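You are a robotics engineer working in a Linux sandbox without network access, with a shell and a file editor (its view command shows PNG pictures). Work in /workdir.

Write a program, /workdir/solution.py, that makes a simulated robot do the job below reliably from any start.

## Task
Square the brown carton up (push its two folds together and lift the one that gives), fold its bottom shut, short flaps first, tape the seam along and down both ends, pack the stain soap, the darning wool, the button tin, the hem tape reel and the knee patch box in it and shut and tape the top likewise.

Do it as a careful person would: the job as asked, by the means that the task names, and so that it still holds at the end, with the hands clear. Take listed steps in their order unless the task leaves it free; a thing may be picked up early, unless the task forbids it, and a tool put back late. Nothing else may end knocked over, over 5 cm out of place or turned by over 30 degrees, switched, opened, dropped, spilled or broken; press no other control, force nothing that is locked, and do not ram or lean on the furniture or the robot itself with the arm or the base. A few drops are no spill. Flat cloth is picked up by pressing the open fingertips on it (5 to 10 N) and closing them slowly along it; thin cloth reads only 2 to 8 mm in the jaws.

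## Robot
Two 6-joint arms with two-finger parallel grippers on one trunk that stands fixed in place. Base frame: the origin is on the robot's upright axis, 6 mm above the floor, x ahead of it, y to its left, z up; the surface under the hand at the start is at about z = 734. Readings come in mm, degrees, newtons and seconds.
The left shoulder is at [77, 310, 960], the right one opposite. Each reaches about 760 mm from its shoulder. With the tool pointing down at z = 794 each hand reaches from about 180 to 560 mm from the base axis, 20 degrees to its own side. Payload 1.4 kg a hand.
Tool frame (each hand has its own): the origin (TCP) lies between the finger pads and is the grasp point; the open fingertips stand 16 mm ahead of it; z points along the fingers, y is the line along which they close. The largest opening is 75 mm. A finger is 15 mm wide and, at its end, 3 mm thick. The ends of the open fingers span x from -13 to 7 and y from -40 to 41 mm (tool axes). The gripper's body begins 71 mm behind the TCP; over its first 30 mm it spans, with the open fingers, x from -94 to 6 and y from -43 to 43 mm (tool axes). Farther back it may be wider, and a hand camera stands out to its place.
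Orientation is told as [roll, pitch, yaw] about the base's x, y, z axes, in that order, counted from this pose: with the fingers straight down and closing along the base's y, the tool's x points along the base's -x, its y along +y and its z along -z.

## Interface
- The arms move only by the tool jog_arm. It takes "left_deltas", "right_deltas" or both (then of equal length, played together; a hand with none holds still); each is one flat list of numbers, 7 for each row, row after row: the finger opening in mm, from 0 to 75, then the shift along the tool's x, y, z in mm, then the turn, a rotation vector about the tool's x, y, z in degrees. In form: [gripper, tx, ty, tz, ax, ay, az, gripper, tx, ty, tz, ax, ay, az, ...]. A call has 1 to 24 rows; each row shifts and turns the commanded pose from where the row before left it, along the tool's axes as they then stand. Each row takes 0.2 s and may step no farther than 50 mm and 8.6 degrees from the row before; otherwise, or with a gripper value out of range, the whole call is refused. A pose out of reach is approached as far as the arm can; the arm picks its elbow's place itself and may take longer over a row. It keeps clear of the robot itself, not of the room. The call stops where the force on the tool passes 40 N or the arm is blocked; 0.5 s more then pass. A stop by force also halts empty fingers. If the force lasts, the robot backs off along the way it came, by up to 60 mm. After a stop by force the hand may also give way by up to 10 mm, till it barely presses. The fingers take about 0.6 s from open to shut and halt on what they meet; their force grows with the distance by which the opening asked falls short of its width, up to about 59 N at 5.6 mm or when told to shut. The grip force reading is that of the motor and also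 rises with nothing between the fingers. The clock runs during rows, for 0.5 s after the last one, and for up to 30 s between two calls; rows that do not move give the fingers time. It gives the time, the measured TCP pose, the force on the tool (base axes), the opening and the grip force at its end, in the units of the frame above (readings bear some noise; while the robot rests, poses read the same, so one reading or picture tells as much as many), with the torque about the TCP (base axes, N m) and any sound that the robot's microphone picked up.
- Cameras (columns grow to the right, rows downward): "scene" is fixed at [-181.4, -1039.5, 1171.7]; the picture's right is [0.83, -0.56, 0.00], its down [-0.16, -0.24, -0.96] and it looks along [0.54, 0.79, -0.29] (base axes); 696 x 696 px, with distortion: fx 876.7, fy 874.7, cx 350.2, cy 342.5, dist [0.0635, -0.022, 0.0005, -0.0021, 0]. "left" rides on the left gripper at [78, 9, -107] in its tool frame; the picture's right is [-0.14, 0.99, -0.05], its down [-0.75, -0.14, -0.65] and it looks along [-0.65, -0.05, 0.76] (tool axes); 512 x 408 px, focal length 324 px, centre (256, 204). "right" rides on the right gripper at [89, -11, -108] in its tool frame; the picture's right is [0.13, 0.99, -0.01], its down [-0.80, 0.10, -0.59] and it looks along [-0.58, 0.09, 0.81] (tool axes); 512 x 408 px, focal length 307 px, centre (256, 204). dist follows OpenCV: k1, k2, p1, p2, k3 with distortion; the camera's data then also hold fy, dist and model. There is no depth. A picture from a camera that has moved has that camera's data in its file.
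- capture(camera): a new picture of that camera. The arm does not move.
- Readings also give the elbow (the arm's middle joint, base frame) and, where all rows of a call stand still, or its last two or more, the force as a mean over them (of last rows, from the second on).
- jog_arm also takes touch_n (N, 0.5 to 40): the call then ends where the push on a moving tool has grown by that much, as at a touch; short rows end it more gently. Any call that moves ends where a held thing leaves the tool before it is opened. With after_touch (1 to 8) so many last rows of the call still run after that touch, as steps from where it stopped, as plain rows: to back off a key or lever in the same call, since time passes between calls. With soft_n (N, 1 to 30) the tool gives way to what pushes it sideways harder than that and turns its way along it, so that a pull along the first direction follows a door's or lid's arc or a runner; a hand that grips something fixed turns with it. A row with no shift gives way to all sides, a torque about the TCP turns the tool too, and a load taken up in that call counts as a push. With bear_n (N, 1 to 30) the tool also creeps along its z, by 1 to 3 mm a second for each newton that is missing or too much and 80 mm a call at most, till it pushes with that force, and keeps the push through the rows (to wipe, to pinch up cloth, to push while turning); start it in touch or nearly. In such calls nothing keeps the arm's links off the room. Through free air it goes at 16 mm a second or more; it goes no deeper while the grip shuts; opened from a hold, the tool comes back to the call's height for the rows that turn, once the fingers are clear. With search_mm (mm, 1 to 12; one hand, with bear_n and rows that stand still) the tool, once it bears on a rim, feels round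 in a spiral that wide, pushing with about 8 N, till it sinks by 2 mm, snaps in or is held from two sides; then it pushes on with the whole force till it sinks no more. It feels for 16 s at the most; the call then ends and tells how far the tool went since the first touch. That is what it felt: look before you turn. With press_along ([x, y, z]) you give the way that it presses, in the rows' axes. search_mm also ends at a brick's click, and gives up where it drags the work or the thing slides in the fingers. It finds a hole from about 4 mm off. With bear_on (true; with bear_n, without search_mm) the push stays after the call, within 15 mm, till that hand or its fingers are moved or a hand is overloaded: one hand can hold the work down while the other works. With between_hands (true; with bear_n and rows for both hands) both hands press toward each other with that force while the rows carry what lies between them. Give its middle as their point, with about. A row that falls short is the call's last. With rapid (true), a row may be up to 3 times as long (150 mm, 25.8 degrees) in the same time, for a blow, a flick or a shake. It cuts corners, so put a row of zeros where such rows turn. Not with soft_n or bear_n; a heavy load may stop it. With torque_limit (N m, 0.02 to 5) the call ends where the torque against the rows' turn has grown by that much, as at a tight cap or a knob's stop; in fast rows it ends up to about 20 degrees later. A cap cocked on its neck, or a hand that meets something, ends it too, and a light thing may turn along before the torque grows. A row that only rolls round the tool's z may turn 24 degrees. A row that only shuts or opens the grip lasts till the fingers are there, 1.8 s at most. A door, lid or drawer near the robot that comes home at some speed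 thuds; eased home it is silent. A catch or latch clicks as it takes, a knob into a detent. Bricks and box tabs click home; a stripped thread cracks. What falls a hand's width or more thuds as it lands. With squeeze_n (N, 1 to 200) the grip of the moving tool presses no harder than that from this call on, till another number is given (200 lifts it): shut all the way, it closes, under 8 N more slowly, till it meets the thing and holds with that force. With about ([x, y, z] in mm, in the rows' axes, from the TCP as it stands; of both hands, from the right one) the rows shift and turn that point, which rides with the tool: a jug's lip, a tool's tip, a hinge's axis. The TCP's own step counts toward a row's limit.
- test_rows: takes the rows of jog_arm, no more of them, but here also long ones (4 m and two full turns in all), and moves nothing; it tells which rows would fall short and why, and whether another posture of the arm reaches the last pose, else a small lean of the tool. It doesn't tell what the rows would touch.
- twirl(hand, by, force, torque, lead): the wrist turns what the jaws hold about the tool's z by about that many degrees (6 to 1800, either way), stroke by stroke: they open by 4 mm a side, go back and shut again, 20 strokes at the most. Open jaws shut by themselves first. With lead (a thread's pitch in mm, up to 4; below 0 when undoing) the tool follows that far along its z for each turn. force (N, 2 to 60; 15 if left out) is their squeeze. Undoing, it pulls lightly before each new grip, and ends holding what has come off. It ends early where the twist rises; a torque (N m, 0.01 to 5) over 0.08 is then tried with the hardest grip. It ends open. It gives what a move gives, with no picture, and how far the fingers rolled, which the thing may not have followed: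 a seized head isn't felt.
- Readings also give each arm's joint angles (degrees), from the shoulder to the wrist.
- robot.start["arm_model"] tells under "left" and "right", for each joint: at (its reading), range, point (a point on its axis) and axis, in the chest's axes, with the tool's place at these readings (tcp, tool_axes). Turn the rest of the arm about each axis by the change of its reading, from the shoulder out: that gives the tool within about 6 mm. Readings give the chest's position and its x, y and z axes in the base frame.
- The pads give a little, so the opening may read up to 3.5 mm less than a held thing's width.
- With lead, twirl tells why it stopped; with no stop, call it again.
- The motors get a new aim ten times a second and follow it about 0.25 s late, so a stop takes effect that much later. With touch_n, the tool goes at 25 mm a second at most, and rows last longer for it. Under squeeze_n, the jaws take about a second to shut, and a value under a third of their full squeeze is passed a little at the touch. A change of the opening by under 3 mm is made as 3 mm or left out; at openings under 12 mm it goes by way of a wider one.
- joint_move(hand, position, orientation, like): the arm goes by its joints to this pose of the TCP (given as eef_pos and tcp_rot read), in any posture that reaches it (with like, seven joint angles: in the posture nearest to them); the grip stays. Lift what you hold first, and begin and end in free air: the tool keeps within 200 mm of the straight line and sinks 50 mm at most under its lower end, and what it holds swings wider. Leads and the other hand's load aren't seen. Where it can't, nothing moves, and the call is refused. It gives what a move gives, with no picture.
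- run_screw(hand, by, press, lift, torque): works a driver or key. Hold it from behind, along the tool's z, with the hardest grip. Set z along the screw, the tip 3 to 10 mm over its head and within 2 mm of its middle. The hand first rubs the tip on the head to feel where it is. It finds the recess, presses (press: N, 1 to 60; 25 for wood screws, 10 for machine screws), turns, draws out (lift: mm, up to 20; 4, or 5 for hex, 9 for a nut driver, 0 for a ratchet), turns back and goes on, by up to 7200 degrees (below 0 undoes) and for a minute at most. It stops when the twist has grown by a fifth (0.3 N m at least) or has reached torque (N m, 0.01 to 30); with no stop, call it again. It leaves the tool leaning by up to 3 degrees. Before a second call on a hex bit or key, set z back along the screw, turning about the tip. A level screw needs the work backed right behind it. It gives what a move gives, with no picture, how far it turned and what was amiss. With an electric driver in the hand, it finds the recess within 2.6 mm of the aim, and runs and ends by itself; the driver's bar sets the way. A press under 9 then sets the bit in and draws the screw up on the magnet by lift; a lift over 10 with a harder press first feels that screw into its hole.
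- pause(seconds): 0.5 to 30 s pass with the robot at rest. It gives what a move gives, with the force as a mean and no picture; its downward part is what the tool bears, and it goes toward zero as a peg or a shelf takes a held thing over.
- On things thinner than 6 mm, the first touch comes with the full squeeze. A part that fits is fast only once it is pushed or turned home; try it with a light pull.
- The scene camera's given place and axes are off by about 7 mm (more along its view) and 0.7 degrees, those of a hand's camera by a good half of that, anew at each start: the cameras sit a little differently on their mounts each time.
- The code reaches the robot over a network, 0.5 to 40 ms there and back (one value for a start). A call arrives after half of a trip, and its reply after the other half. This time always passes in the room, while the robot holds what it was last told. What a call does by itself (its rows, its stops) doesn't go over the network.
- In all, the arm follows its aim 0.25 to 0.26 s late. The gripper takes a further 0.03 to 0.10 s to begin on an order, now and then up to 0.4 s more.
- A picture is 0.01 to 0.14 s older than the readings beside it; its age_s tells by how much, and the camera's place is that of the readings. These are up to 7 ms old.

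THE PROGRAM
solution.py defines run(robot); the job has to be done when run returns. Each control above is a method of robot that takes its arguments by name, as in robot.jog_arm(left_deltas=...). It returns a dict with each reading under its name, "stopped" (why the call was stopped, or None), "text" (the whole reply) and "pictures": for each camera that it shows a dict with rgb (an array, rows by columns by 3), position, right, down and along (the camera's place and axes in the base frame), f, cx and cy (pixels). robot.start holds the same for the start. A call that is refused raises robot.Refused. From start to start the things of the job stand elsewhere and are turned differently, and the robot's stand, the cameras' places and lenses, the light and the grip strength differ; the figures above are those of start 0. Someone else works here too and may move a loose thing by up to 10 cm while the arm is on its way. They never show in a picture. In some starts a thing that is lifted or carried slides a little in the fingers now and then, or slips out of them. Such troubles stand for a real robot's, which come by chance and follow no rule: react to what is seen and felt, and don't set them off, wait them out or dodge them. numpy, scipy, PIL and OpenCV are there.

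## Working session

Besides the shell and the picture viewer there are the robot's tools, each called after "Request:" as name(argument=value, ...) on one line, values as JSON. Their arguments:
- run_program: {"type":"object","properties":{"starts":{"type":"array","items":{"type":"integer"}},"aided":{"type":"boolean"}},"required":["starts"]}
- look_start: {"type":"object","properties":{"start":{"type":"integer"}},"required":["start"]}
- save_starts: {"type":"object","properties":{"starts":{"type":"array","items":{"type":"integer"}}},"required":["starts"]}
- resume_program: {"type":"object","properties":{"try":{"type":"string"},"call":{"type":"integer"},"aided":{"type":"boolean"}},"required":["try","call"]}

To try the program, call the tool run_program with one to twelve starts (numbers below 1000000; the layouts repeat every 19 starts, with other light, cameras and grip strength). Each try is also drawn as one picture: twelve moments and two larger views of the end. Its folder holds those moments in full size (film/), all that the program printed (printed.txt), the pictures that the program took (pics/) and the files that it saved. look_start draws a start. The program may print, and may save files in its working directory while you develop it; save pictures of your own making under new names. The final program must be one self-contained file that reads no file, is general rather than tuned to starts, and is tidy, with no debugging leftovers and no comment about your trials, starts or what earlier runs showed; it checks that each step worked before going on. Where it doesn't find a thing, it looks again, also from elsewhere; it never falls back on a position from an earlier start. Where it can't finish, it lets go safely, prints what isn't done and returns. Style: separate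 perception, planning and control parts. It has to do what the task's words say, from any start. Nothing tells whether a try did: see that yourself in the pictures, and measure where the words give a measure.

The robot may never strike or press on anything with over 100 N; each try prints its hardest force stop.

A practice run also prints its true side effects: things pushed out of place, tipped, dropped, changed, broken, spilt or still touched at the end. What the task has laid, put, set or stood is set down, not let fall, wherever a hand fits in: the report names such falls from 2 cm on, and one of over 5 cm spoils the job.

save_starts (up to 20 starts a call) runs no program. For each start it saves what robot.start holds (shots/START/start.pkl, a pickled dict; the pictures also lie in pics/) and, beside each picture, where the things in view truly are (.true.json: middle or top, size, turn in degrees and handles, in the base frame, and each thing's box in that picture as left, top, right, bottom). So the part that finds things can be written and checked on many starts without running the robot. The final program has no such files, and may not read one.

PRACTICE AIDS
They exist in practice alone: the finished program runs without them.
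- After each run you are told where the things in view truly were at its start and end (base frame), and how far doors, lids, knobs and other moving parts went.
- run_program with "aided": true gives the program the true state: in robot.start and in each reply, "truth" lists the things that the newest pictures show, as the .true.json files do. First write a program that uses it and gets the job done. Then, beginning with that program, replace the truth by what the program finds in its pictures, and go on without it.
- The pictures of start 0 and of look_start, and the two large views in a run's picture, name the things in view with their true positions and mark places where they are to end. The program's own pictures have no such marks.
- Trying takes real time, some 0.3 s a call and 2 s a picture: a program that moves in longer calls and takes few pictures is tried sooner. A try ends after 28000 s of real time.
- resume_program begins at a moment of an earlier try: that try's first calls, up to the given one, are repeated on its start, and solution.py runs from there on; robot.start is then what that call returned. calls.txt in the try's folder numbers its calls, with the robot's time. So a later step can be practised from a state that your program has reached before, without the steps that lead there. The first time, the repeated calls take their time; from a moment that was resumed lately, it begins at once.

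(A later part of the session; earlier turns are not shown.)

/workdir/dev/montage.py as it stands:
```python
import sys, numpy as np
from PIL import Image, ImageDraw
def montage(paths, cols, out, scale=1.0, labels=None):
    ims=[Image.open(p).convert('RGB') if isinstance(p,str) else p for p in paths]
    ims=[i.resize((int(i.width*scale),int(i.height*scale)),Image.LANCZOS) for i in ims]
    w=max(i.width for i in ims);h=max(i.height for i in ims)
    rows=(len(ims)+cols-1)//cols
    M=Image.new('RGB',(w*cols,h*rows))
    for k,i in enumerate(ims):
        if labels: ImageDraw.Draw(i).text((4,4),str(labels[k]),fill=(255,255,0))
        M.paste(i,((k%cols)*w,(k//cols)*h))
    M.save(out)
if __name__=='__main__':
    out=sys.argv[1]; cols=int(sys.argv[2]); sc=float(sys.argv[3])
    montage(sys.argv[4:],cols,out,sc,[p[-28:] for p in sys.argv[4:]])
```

View /workdir/view/near127.png

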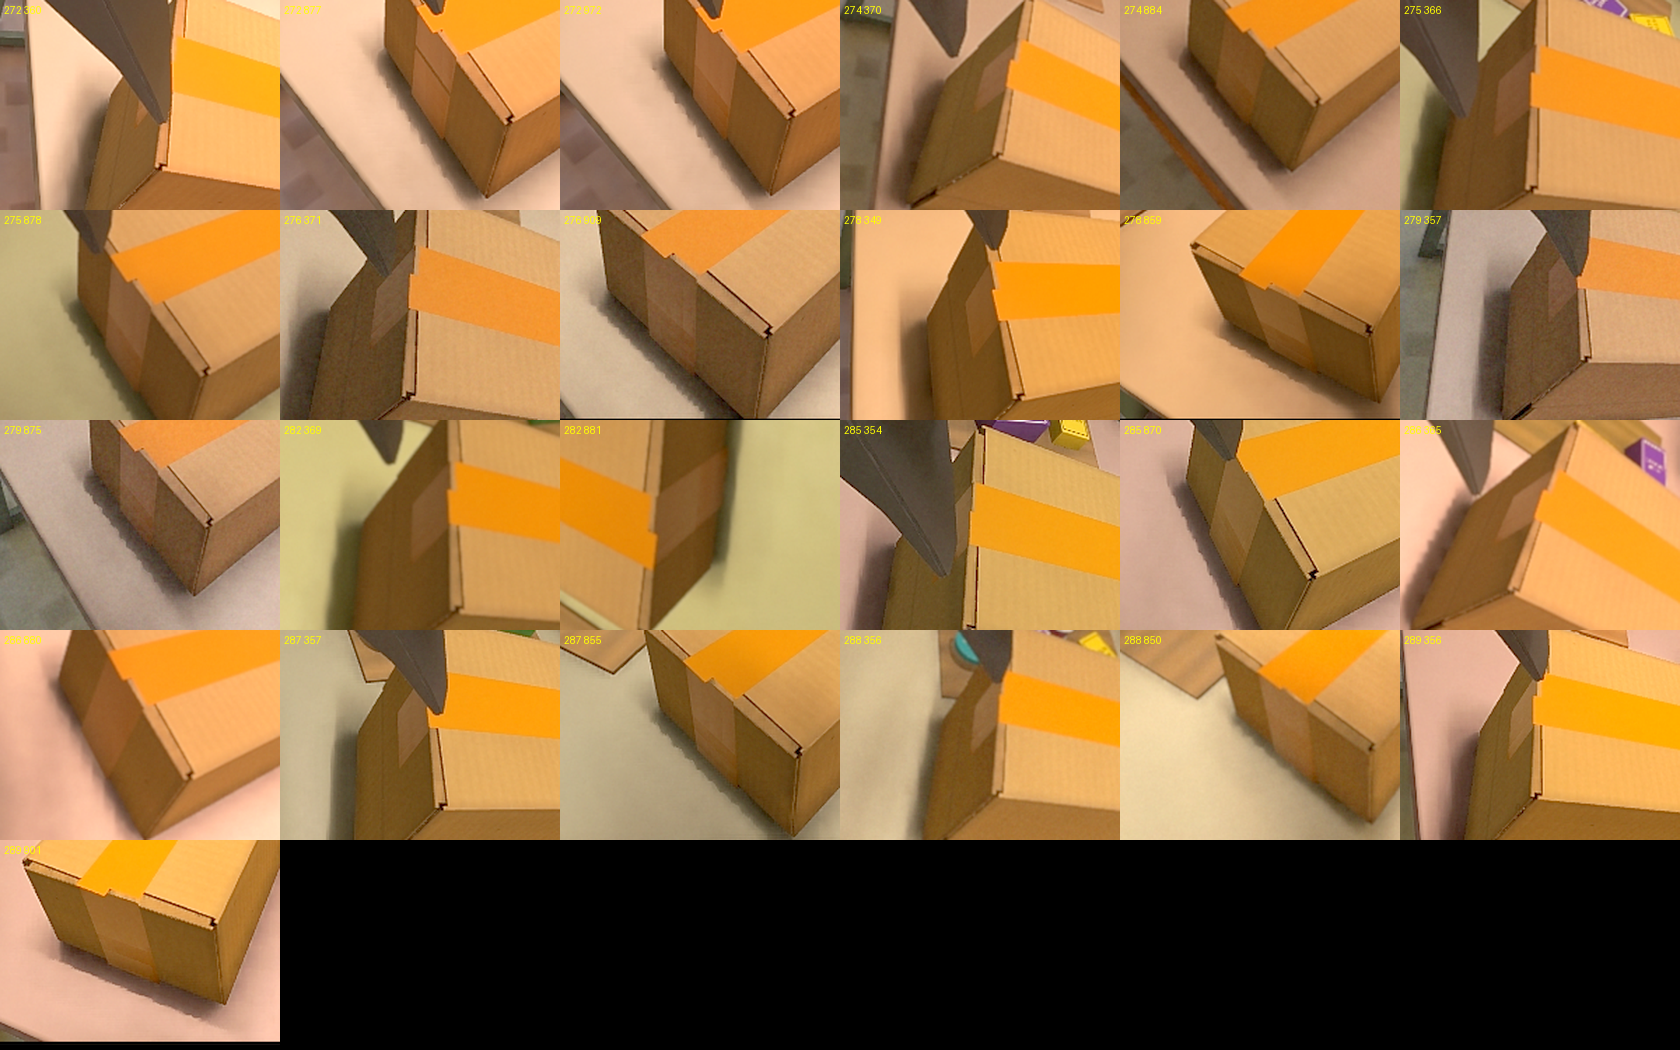

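View /workdir/view/far127.png

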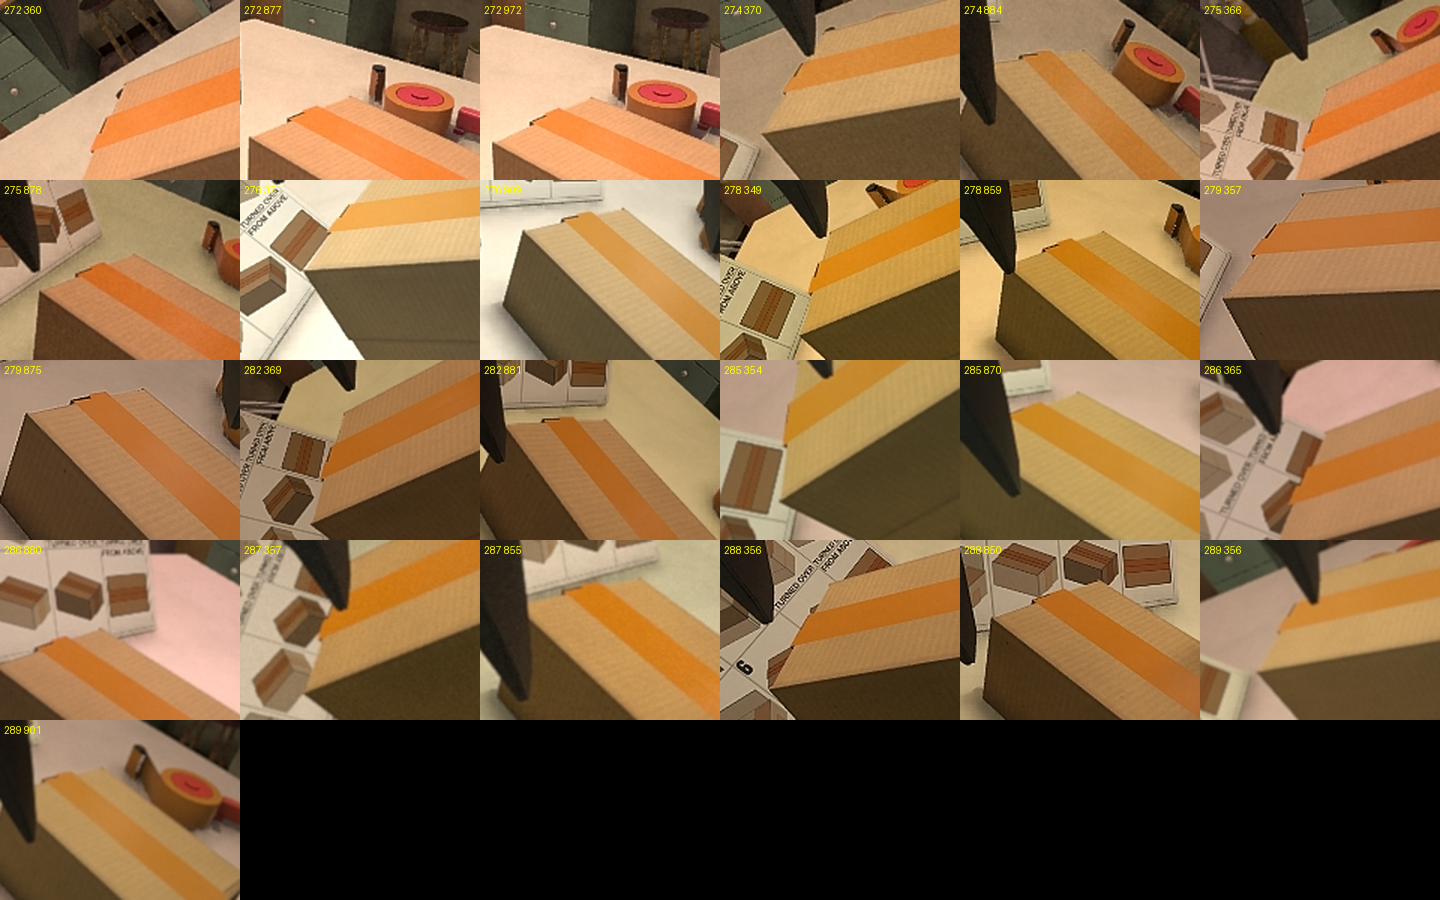

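View /workdir/view/in127.png

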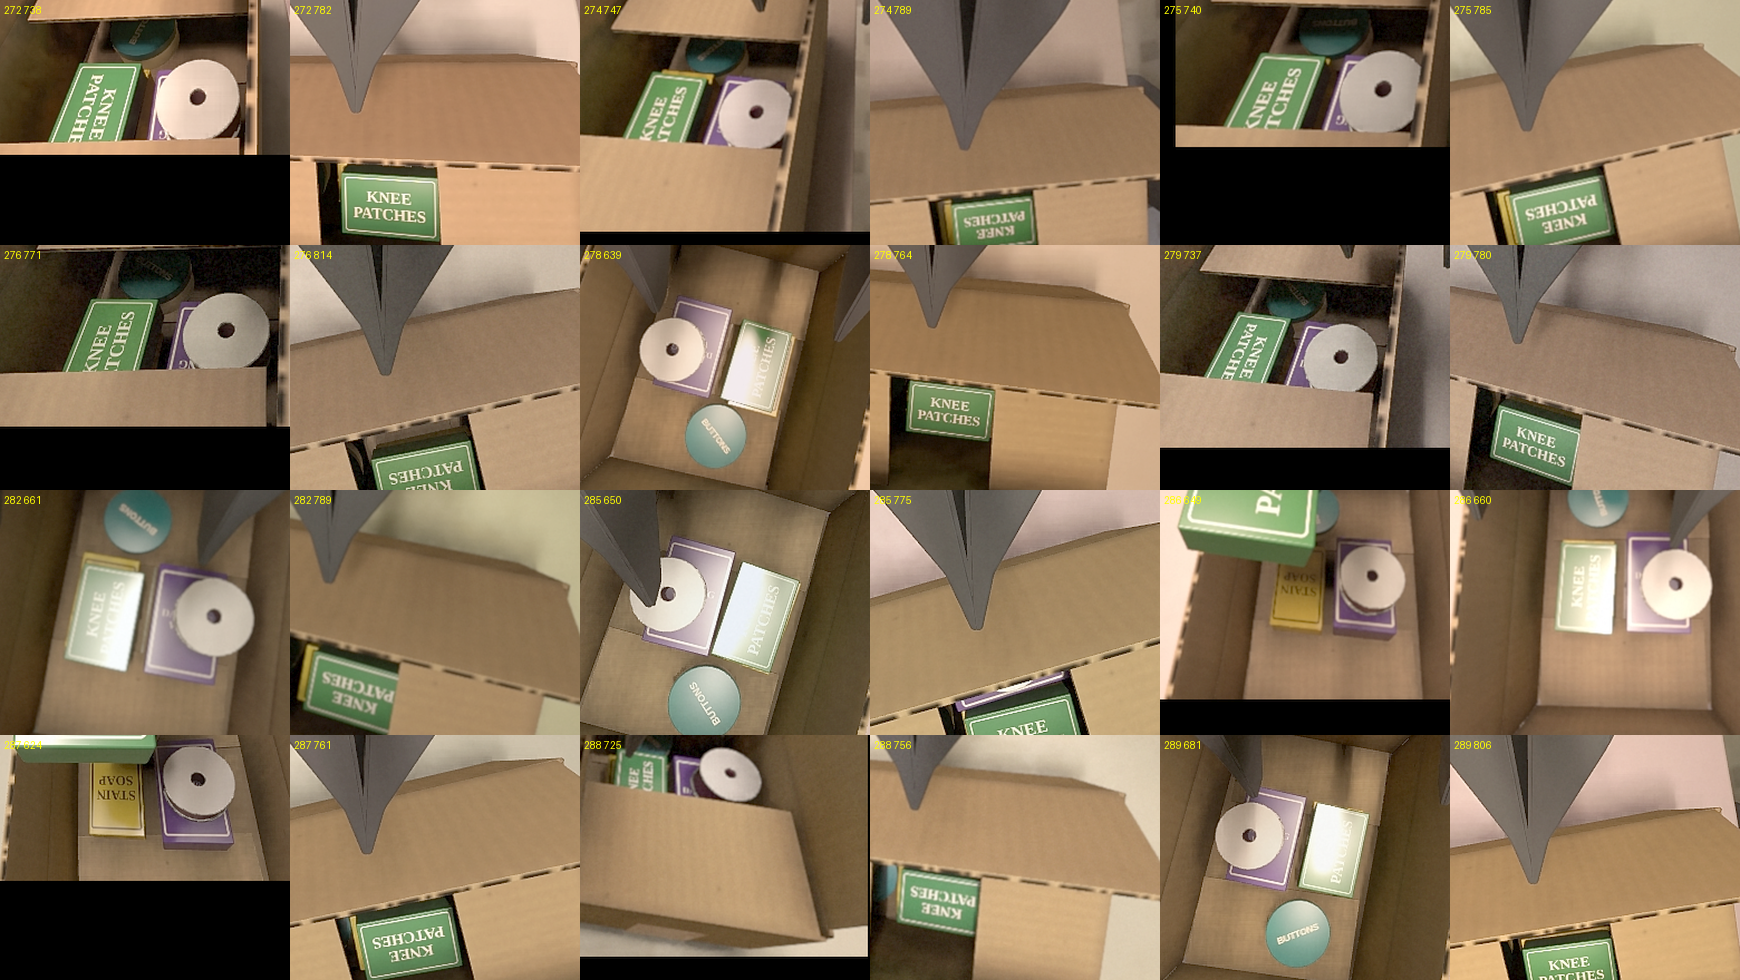

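```bash
cd /workdir && for s in 276 289; do echo == $s; grep -n -i "left the tool" runs/127_start$s/calls.txt | cut -c1-400; done; head -c 600 runs/127_start276/calls.txt; ls runs/127_start287/pics | awk -F_ '$1>520 && $1<700' | grep png | tr '\n' ' '; cat dev/pp.py
```

```text
== 276
== 289
1 0.8 s joint_move
2 1.5 s joint_move
3 5.0 s jog_arm
4 9.4 s jog_arm
5 9.4 s capture
6 14.2 s jog_arm
7 14.2 s capture
8 17.8 s jog_arm
9 17.8 s capture
10 21.4 s jog_arm
11 21.4 s capture
12 24.4 s jog_arm
13 24.4 s capture
14 27.9 s jog_arm
15 28.0 s capture
16 31.9 s jog_arm
17 31.9 s capture
18 34.5 s jog_arm
19 34.5 s capture
20 39.7 s jog_arm
21 39.7 s capture
22 42.6 s jog_arm
23 42.7 s capture
24 45.8 s jog_arm
25 45.8 s capture
26 48.8 s jog_arm
27 48.8 s capture
28 52.2 s jog_arm
29 52.2 s capture
30 57.6 s jog_arm
31 58.9 s jog_arm
32 58.9 s capture
33 63.3 s jog_arm
34 67.9 s jog_523_right.png 537_right.png 538_right.png 550_right.png 554_left.png 559_right.png 571_right.png 572_right.png 584_right.png 587_left.png 589_left.png 606_left.png 610_right.png 622_right.png 623_right.png 635_right.png 639_left.png 641_left.png 645_left.png 662_left.png 666_right.png 680_right.png 681_right.png 692_right.png 695_left.png 696_right.png 698_left.png 699_right.png """pp.py RUN_startN cols width first last : montage of the program's pictures"""
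import sys,glob,os
sys.path.insert(0,'/workdir/dev')
from montage import *
d,c,w,a,b=sys.argv[1],*map(int,sys.argv[2:6])
fs=sorted(glob.glob('/workdir/runs/'+d+'/pics/*.png'),key=lambda f:int(os.path.basename(f).split('_')[0]))
fs=[f for f in fs if a<=int(os.path.basename(f).split('_')[0])<=b]
ims=[Image.open(f).rotate(180).resize((w,w*408//512),Image.LANCZOS) for f in fs]
montage(ims,c,'/workdir/view/a.png',1,[os.path.basename(f) for f in fs])
```

```bash
cd /workdir && python3 dev/pp.py 287_start287 4 380 520 640 && cp view/a.png view/b1.png; python3 dev/pp.py 276_start276 7 240 410 700 && cp view/a.png view/b2.png; python3 dev/pp.py 289_start289 7 240 400 690 && cp view/a.png view/b3.png
```

```text
Traceback (most recent call last):
  File "/workdir/dev/pp.py", line 9, in <module>
    montage(ims,c,'/workdir/view/a.png',1,[os.path.basename(f) for f in fs])
    ~~~~~~~^^^^^^^^^^^^^^^^^^^^^^^^^^^^^^^^^^^^^^^^^^^^^^^^^^^^^^^^^^^^^^^^^
  File "/workdir/dev/montage.py", line 6, in montage
    w=max(i.width for i in ims);h=max(i.height for i in ims)
ValueError: max() iterable argument is empty
Traceback (most recent call last):
  File "/workdir/dev/pp.py", line 9, in <module>
    montage(ims,c,'/workdir/view/a.png',1,[os.path.basename(f) for f in fs])
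    ~~~~~~~^^^^^^^^^^^^^^^^^^^^^^^^^^^^^^^^^^^^^^^^^^^^^^^^^^^^^^^^^^^^^^^^^
  File "/workdir/dev/montage.py", line 6, in montage
    w=max(i.width for i in ims);h=max(i.height for i in ims)
ValueError: max() iterable argument is empty
Traceback (most recent call last):
  File "/workdir/dev/pp.py", line 9, in <module>
    montage(ims,c,'/workdir/view/a.png',1,[os.path.basename(f) for f in fs])
    ~~~~~~~^^^^^^^^^^^^^^^^^^^^^^^^^^^^^^^^^^^^^^^^^^^^^^^^^^^^^^^^^^^^^^^^^
  File "/workdir/dev/montage.py", line 6, in montage
    w=max(i.width for i in ims);h=max(i.height for i in ims)
ValueError: max() iterable argument is empty
```

View /workdir/view/b1.png

```text
The path /workdir/view/b1.png does not exist. Please provide a valid path.
```

View /workdir/view/b2.png

```text
The path /workdir/view/b2.png does not exist. Please provide a valid path.
```

View /workdir/view/b3.png

```text
The path /workdir/view/b3.png does not exist. Please provide a valid path.
```

```bash
cd /workdir && python3 dev/pp.py 127_start287 4 380 520 640 && cp view/a.png view/b1.png; python3 dev/pp.py 127_start276 7 240 410 700 && cp view/a.png view/b2.png; python3 dev/pp.py 127_start289 7 240 400 690 && cp view/a.png view/b3.png
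```

```text
(no output)
```

View /workdir/view/b1.png

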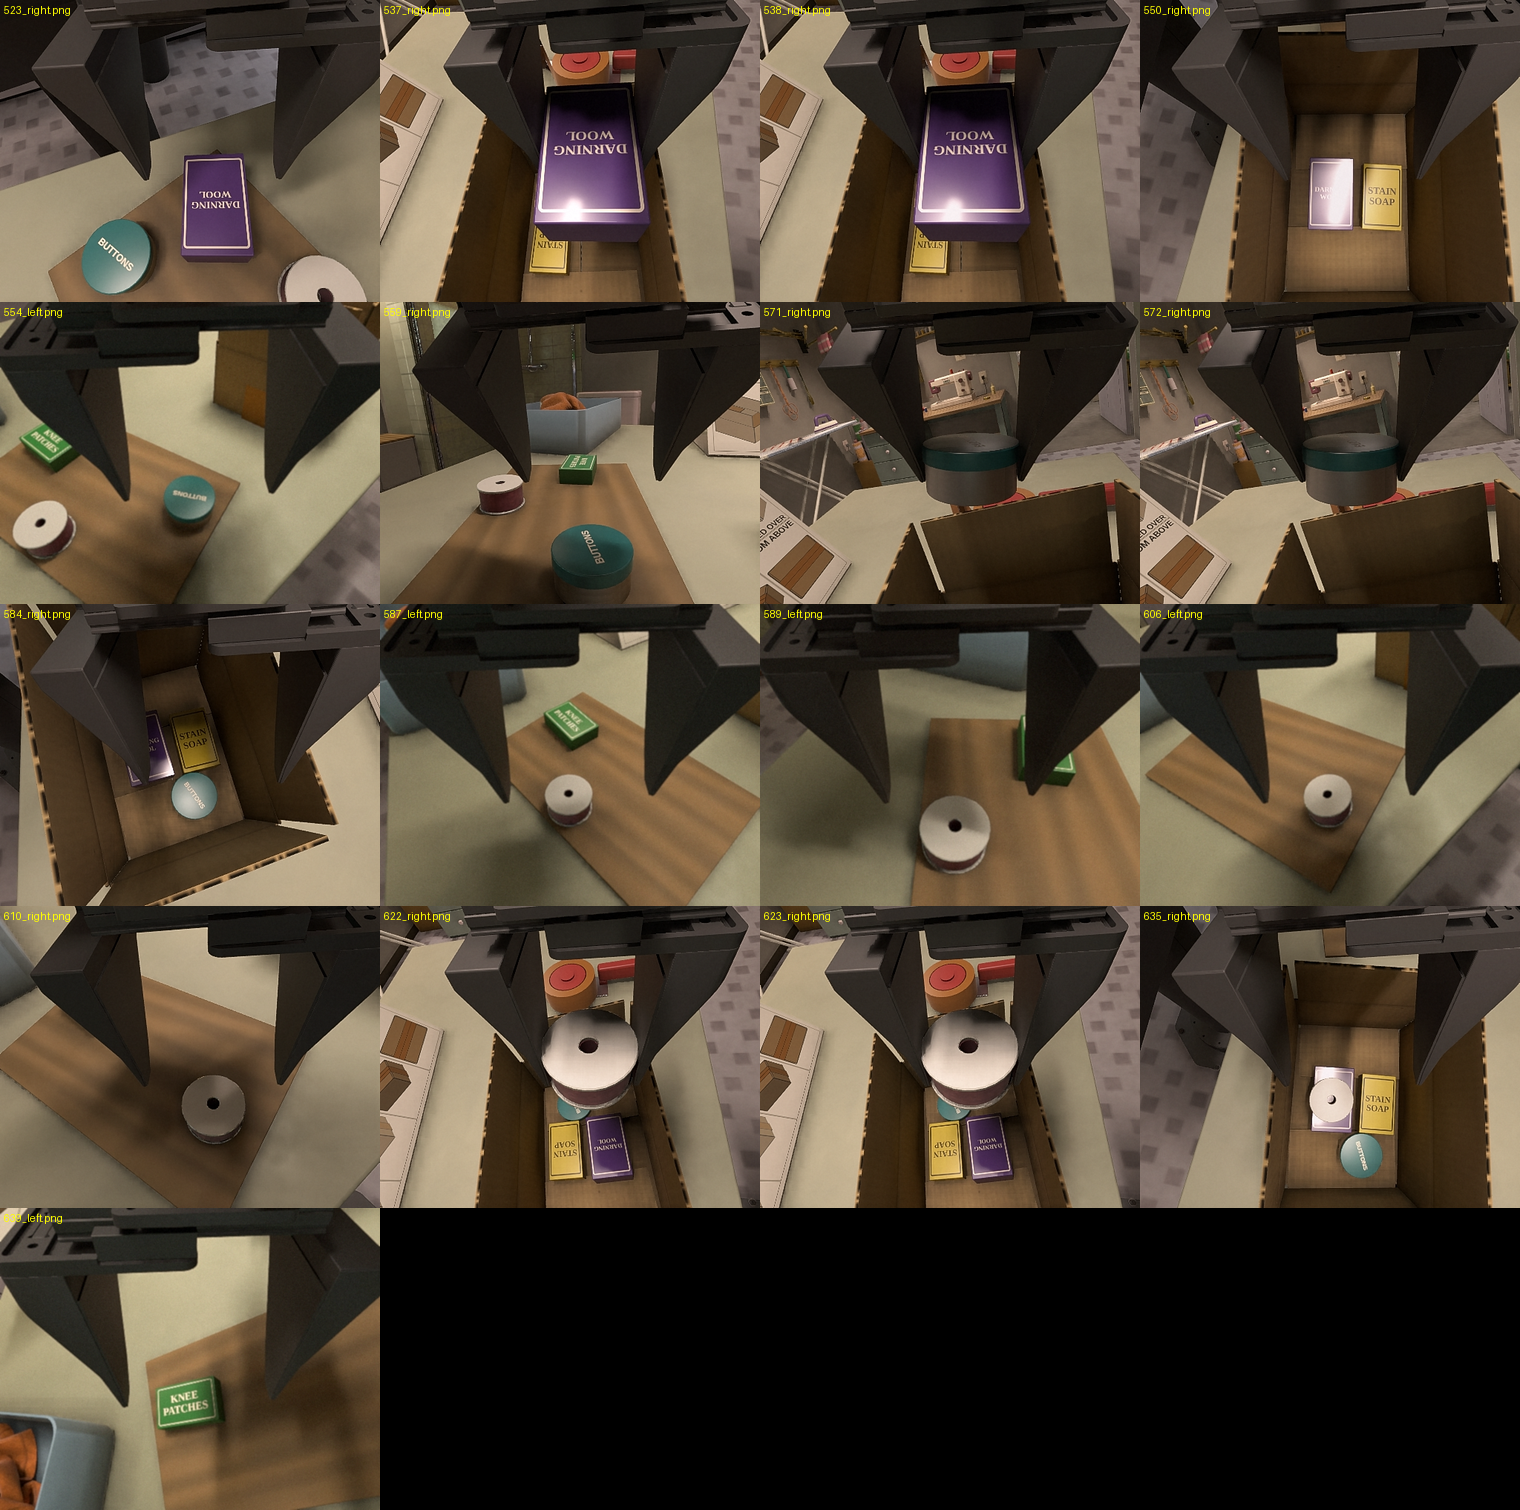

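View /workdir/view/b2.png

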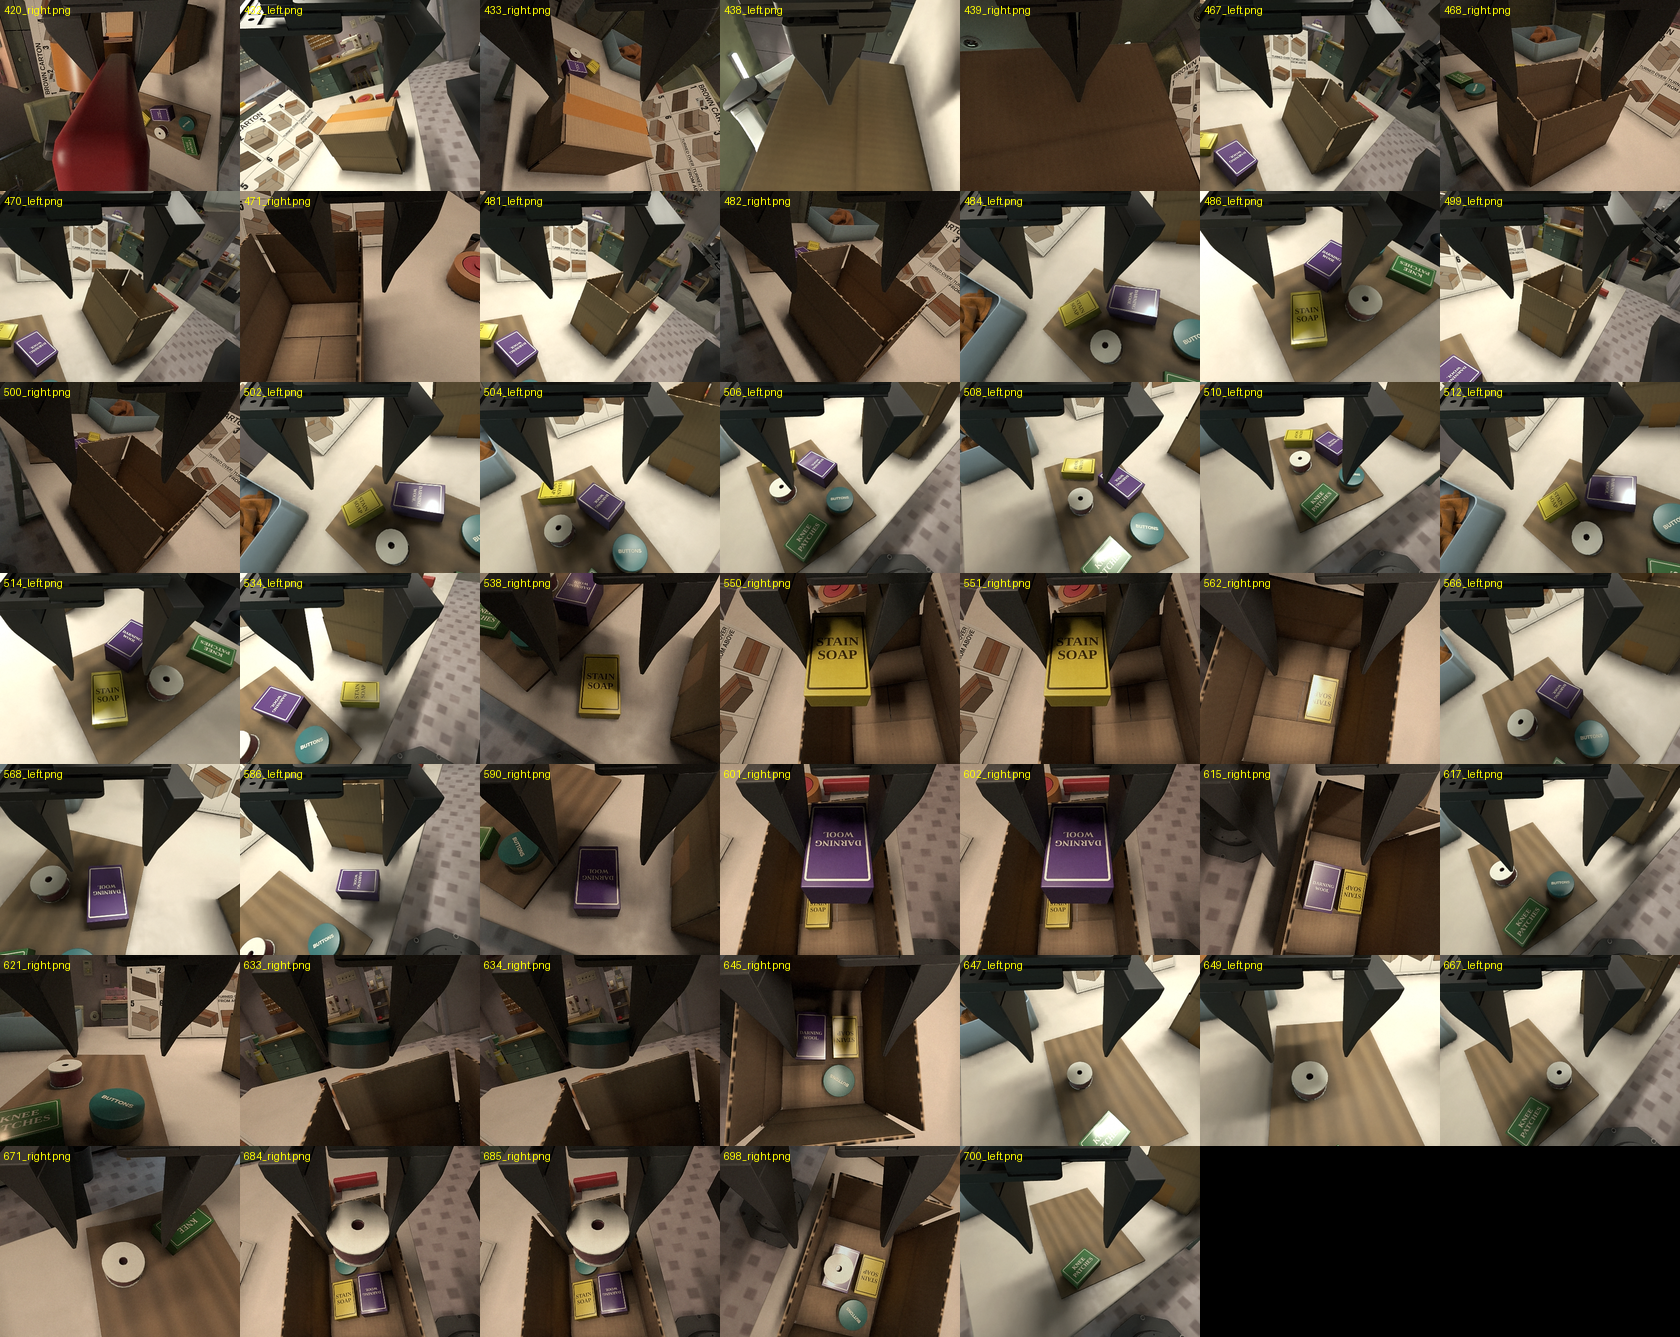

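View /workdir/view/b3.png

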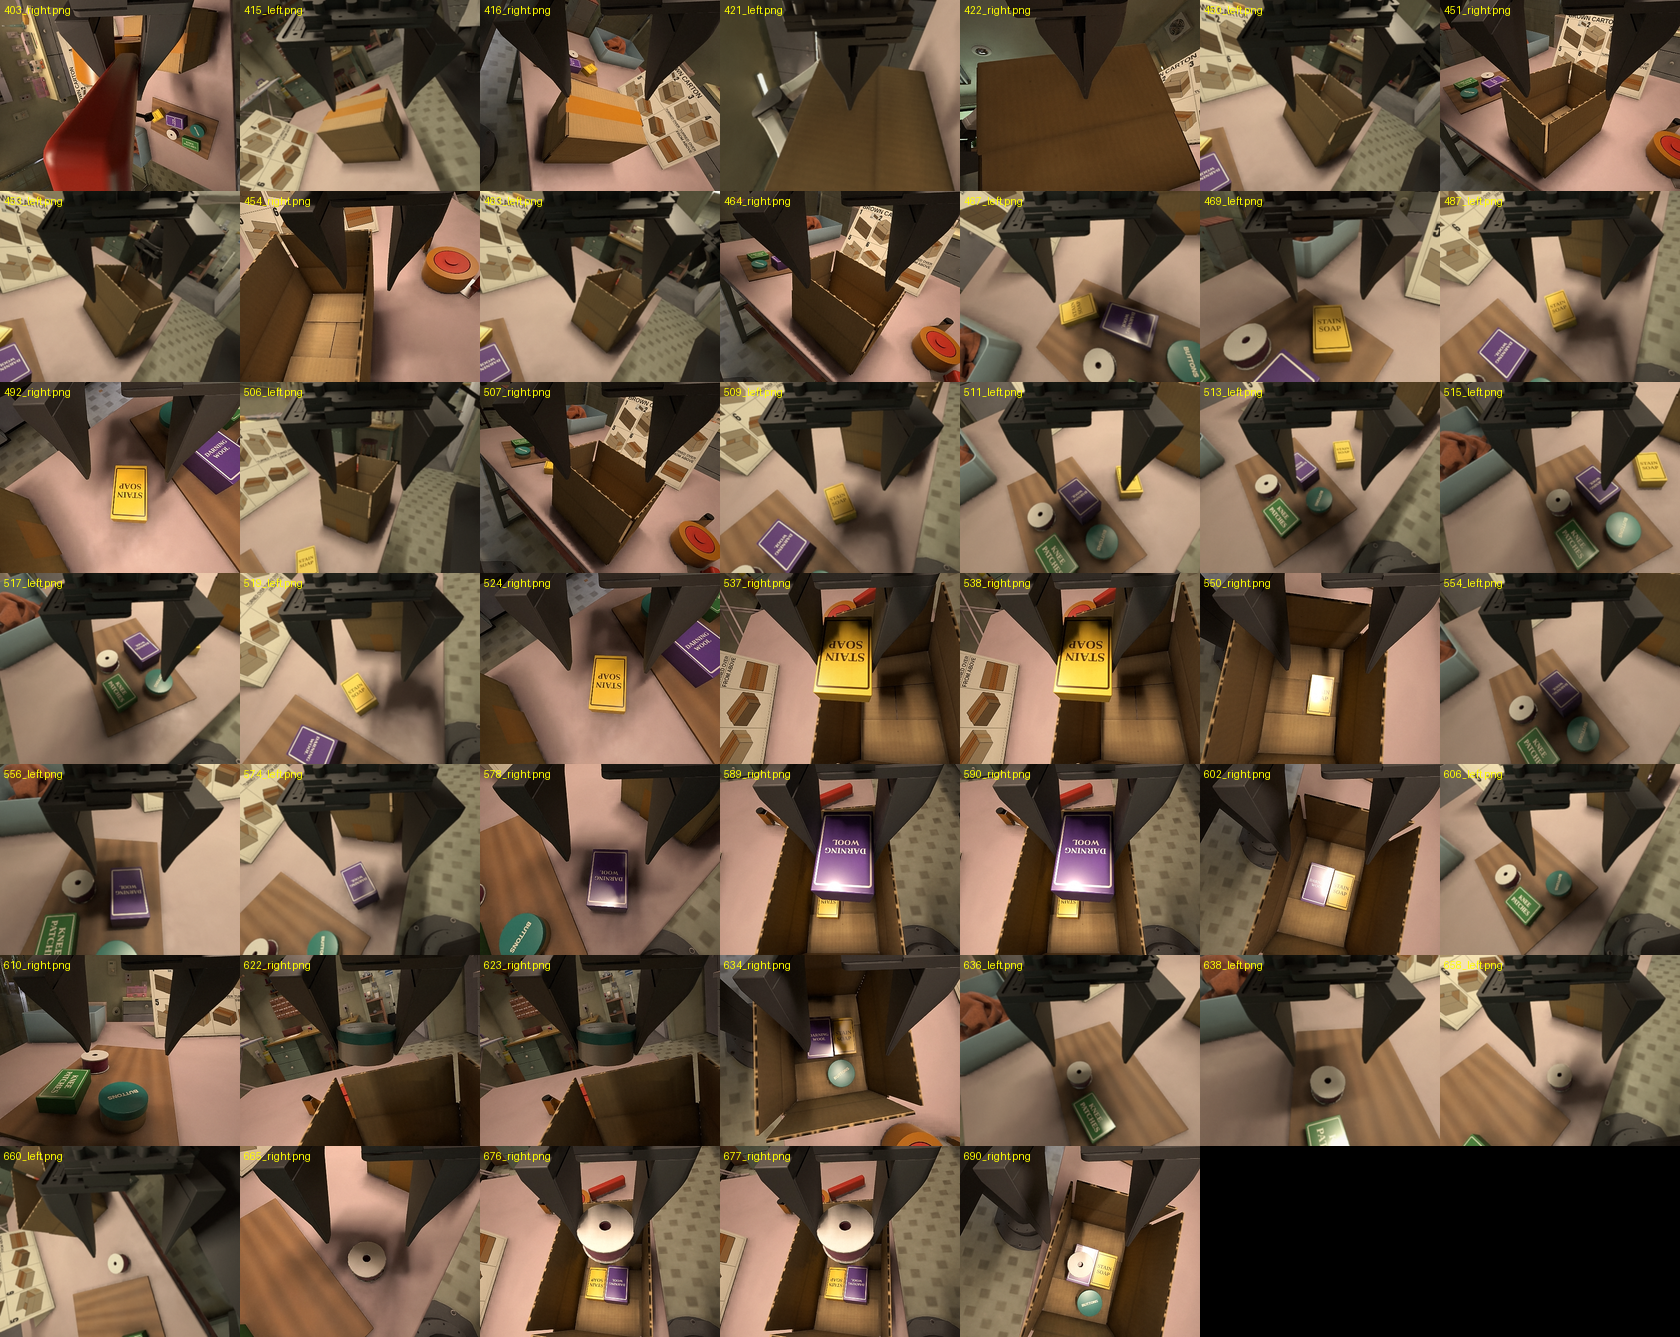

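```bash
cd /workdir && cmp solution.py old/solution_126.py && echo same && python3 -m py_compile solution.py && grep -n -i -E "open\(|pickle|\.json|truth|imwrite|\.save\(|np\.load|debug|TODO|trial|start [0-9]|run [0-9]" solution.py; grep -n -E "^(import|from) |print\(" solution.py; grep -n -E "^# " solution.py | head -40; sed -n 1,25p solution.py
```

```text
same
169:        trials = kept[rng.integers(len(kept), size=size)] + rng.normal(size=(size, len(spread))) * spread * .62**k
170:        trials = np.r_[kept, trials]
171:        scores = score(trials)
172:        kept = trials[np.argsort(-scores)[:rounds + 1 - k]]
753:    """Where the marks fall in each trial of a body, and how many pixels of edge or face each one shows.
823:        trials = np.array([(x, y, 0, 0, 0, yaw) for x in xs for y in ys for yaw in turns], float)
825:                                 for some in np.array_split(trials, len(trials) // 250 + 1)])
828:            peak = trials[scores.argmax()]
829:            scores[norm((trials - peak) / (step, step, 1, 1, 1, 8)) < 2.5] = -np.inf
838:            trials = build(x + steps).blocks()
839:            blocks = [block._replace(pose=block.pose.reshape(-1, 4, 4)[0]) for block in trials]
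843:                sight = sight_of(picture, Marks(*(part[..., shown] for part in self.marks)), trials)
1055:        """For each trial, along the first axis, the least ease of all its poses."""
6:from collections import defaultdict, namedtuple
7:from contextlib import suppress
8:from dataclasses import dataclass, replace
9:from functools import cache, cached_property, partial
10:from itertools import compress, product
12:import cv2
13:import numpy as np
14:from scipy.spatial.transform import Rotation
2159:            print(f'Setback: {trouble}.')
2478:                print(f'Setback: {trouble}.')
2634:            print('Setback: the gun does not sit well in the fingers.')
2636:            print(f'Setback: {trouble}.')
2776:            print(f'Setback: {trouble}.')
2806:            print(f"Not done: {', '.join(what for what, _ in STEPS[k:])} ({trouble}).")
2812:        print('The carton is packed and sealed.')
16:# ============================================================== geometry
180:# ============================================================== model: arms
285:# ============================================================== model: things
364:# The tape gun lies on its side: x runs from the handle to the roller, z up.
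503:# ============================================================== perception: cameras
599:# An arm's errors are its six joint zeros, the shift and the turn of its camera, and the shift of its tool
600:# in the usual posture, where the readings are best.
663:# ============================================================== perception: fitting models to pictures
665:# A tint is how much redder than green and how much yellower than blue a colour is, in percent.
666:# Each paint has its palest tint, and how far its hue may stray.
861:# ============================================================== perception: finding things
1024:# ============================================================== planning: free paths
1099:# ============================================================== planning: looking
1181:# ============================================================== planning: the carton
1483:# ============================================================== planning: taping
1489:# The roller's course in the lid's frame: along, up, the gun's lean, the force on the carton and
1490:# the direction in which tape is drawn, if it is. It goes round the corners in the air.
1595:# ============================================================== planning: the goods
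1599:# Places along the carton, across it away from the robot, and above its floor. What stands tall is in the middle,
1600:# where the short flaps pass it as they are creased.
1751:# ============================================================== control: arms
1973:# ============================================================== control: getting about and looking
2172:# ============================================================== control: working the carton
2416:# ============================================================== control: taking and laying down
2489:# ============================================================== control: taping
2659:# ============================================================== control: packing
2707:# ============================================================== the job
"""Square, close, tape, pack and seal a carton with a two-armed robot.

Units are mm, degrees and newtons. Poses are 4 x 4 matrices in the base frame;
most functions also take stacks of them.
"""
from collections import defaultdict, namedtuple
from contextlib import suppress
from dataclasses import dataclass, replace
from functools import cache, cached_property, partial
from itertools import compress, product

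import cv2
import numpy as np
from scipy.spatial.transform import Rotation

# ============================================================== geometry

X, Y, Z = np.eye(3)
inv = np.linalg.inv


def vec(*parts):
    return np.stack(np.broadcast_arrays(*parts), -1).astype(float)
```

View /workdir/runs/127_start288/film.png

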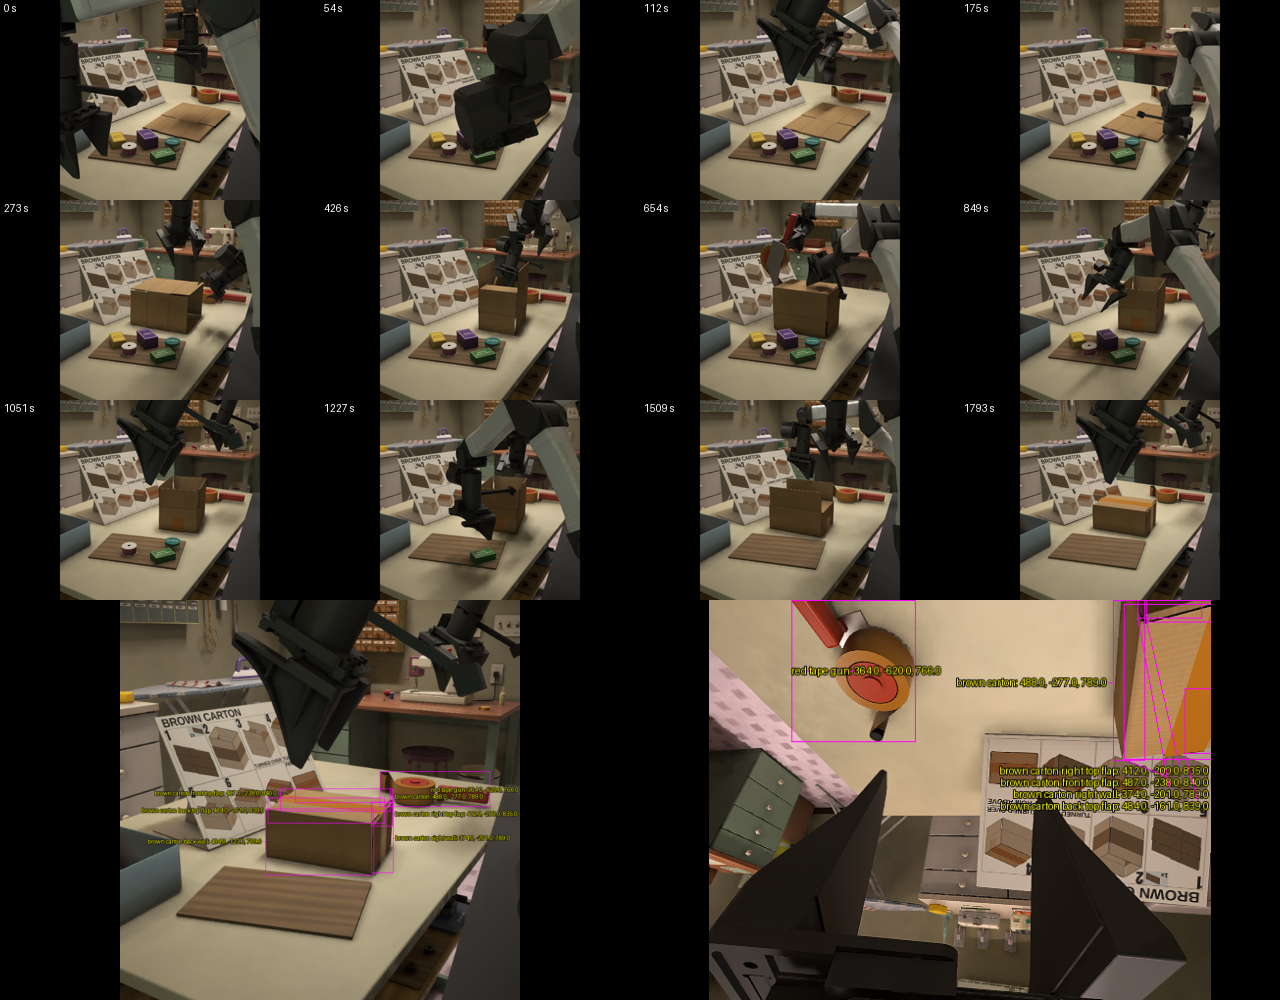

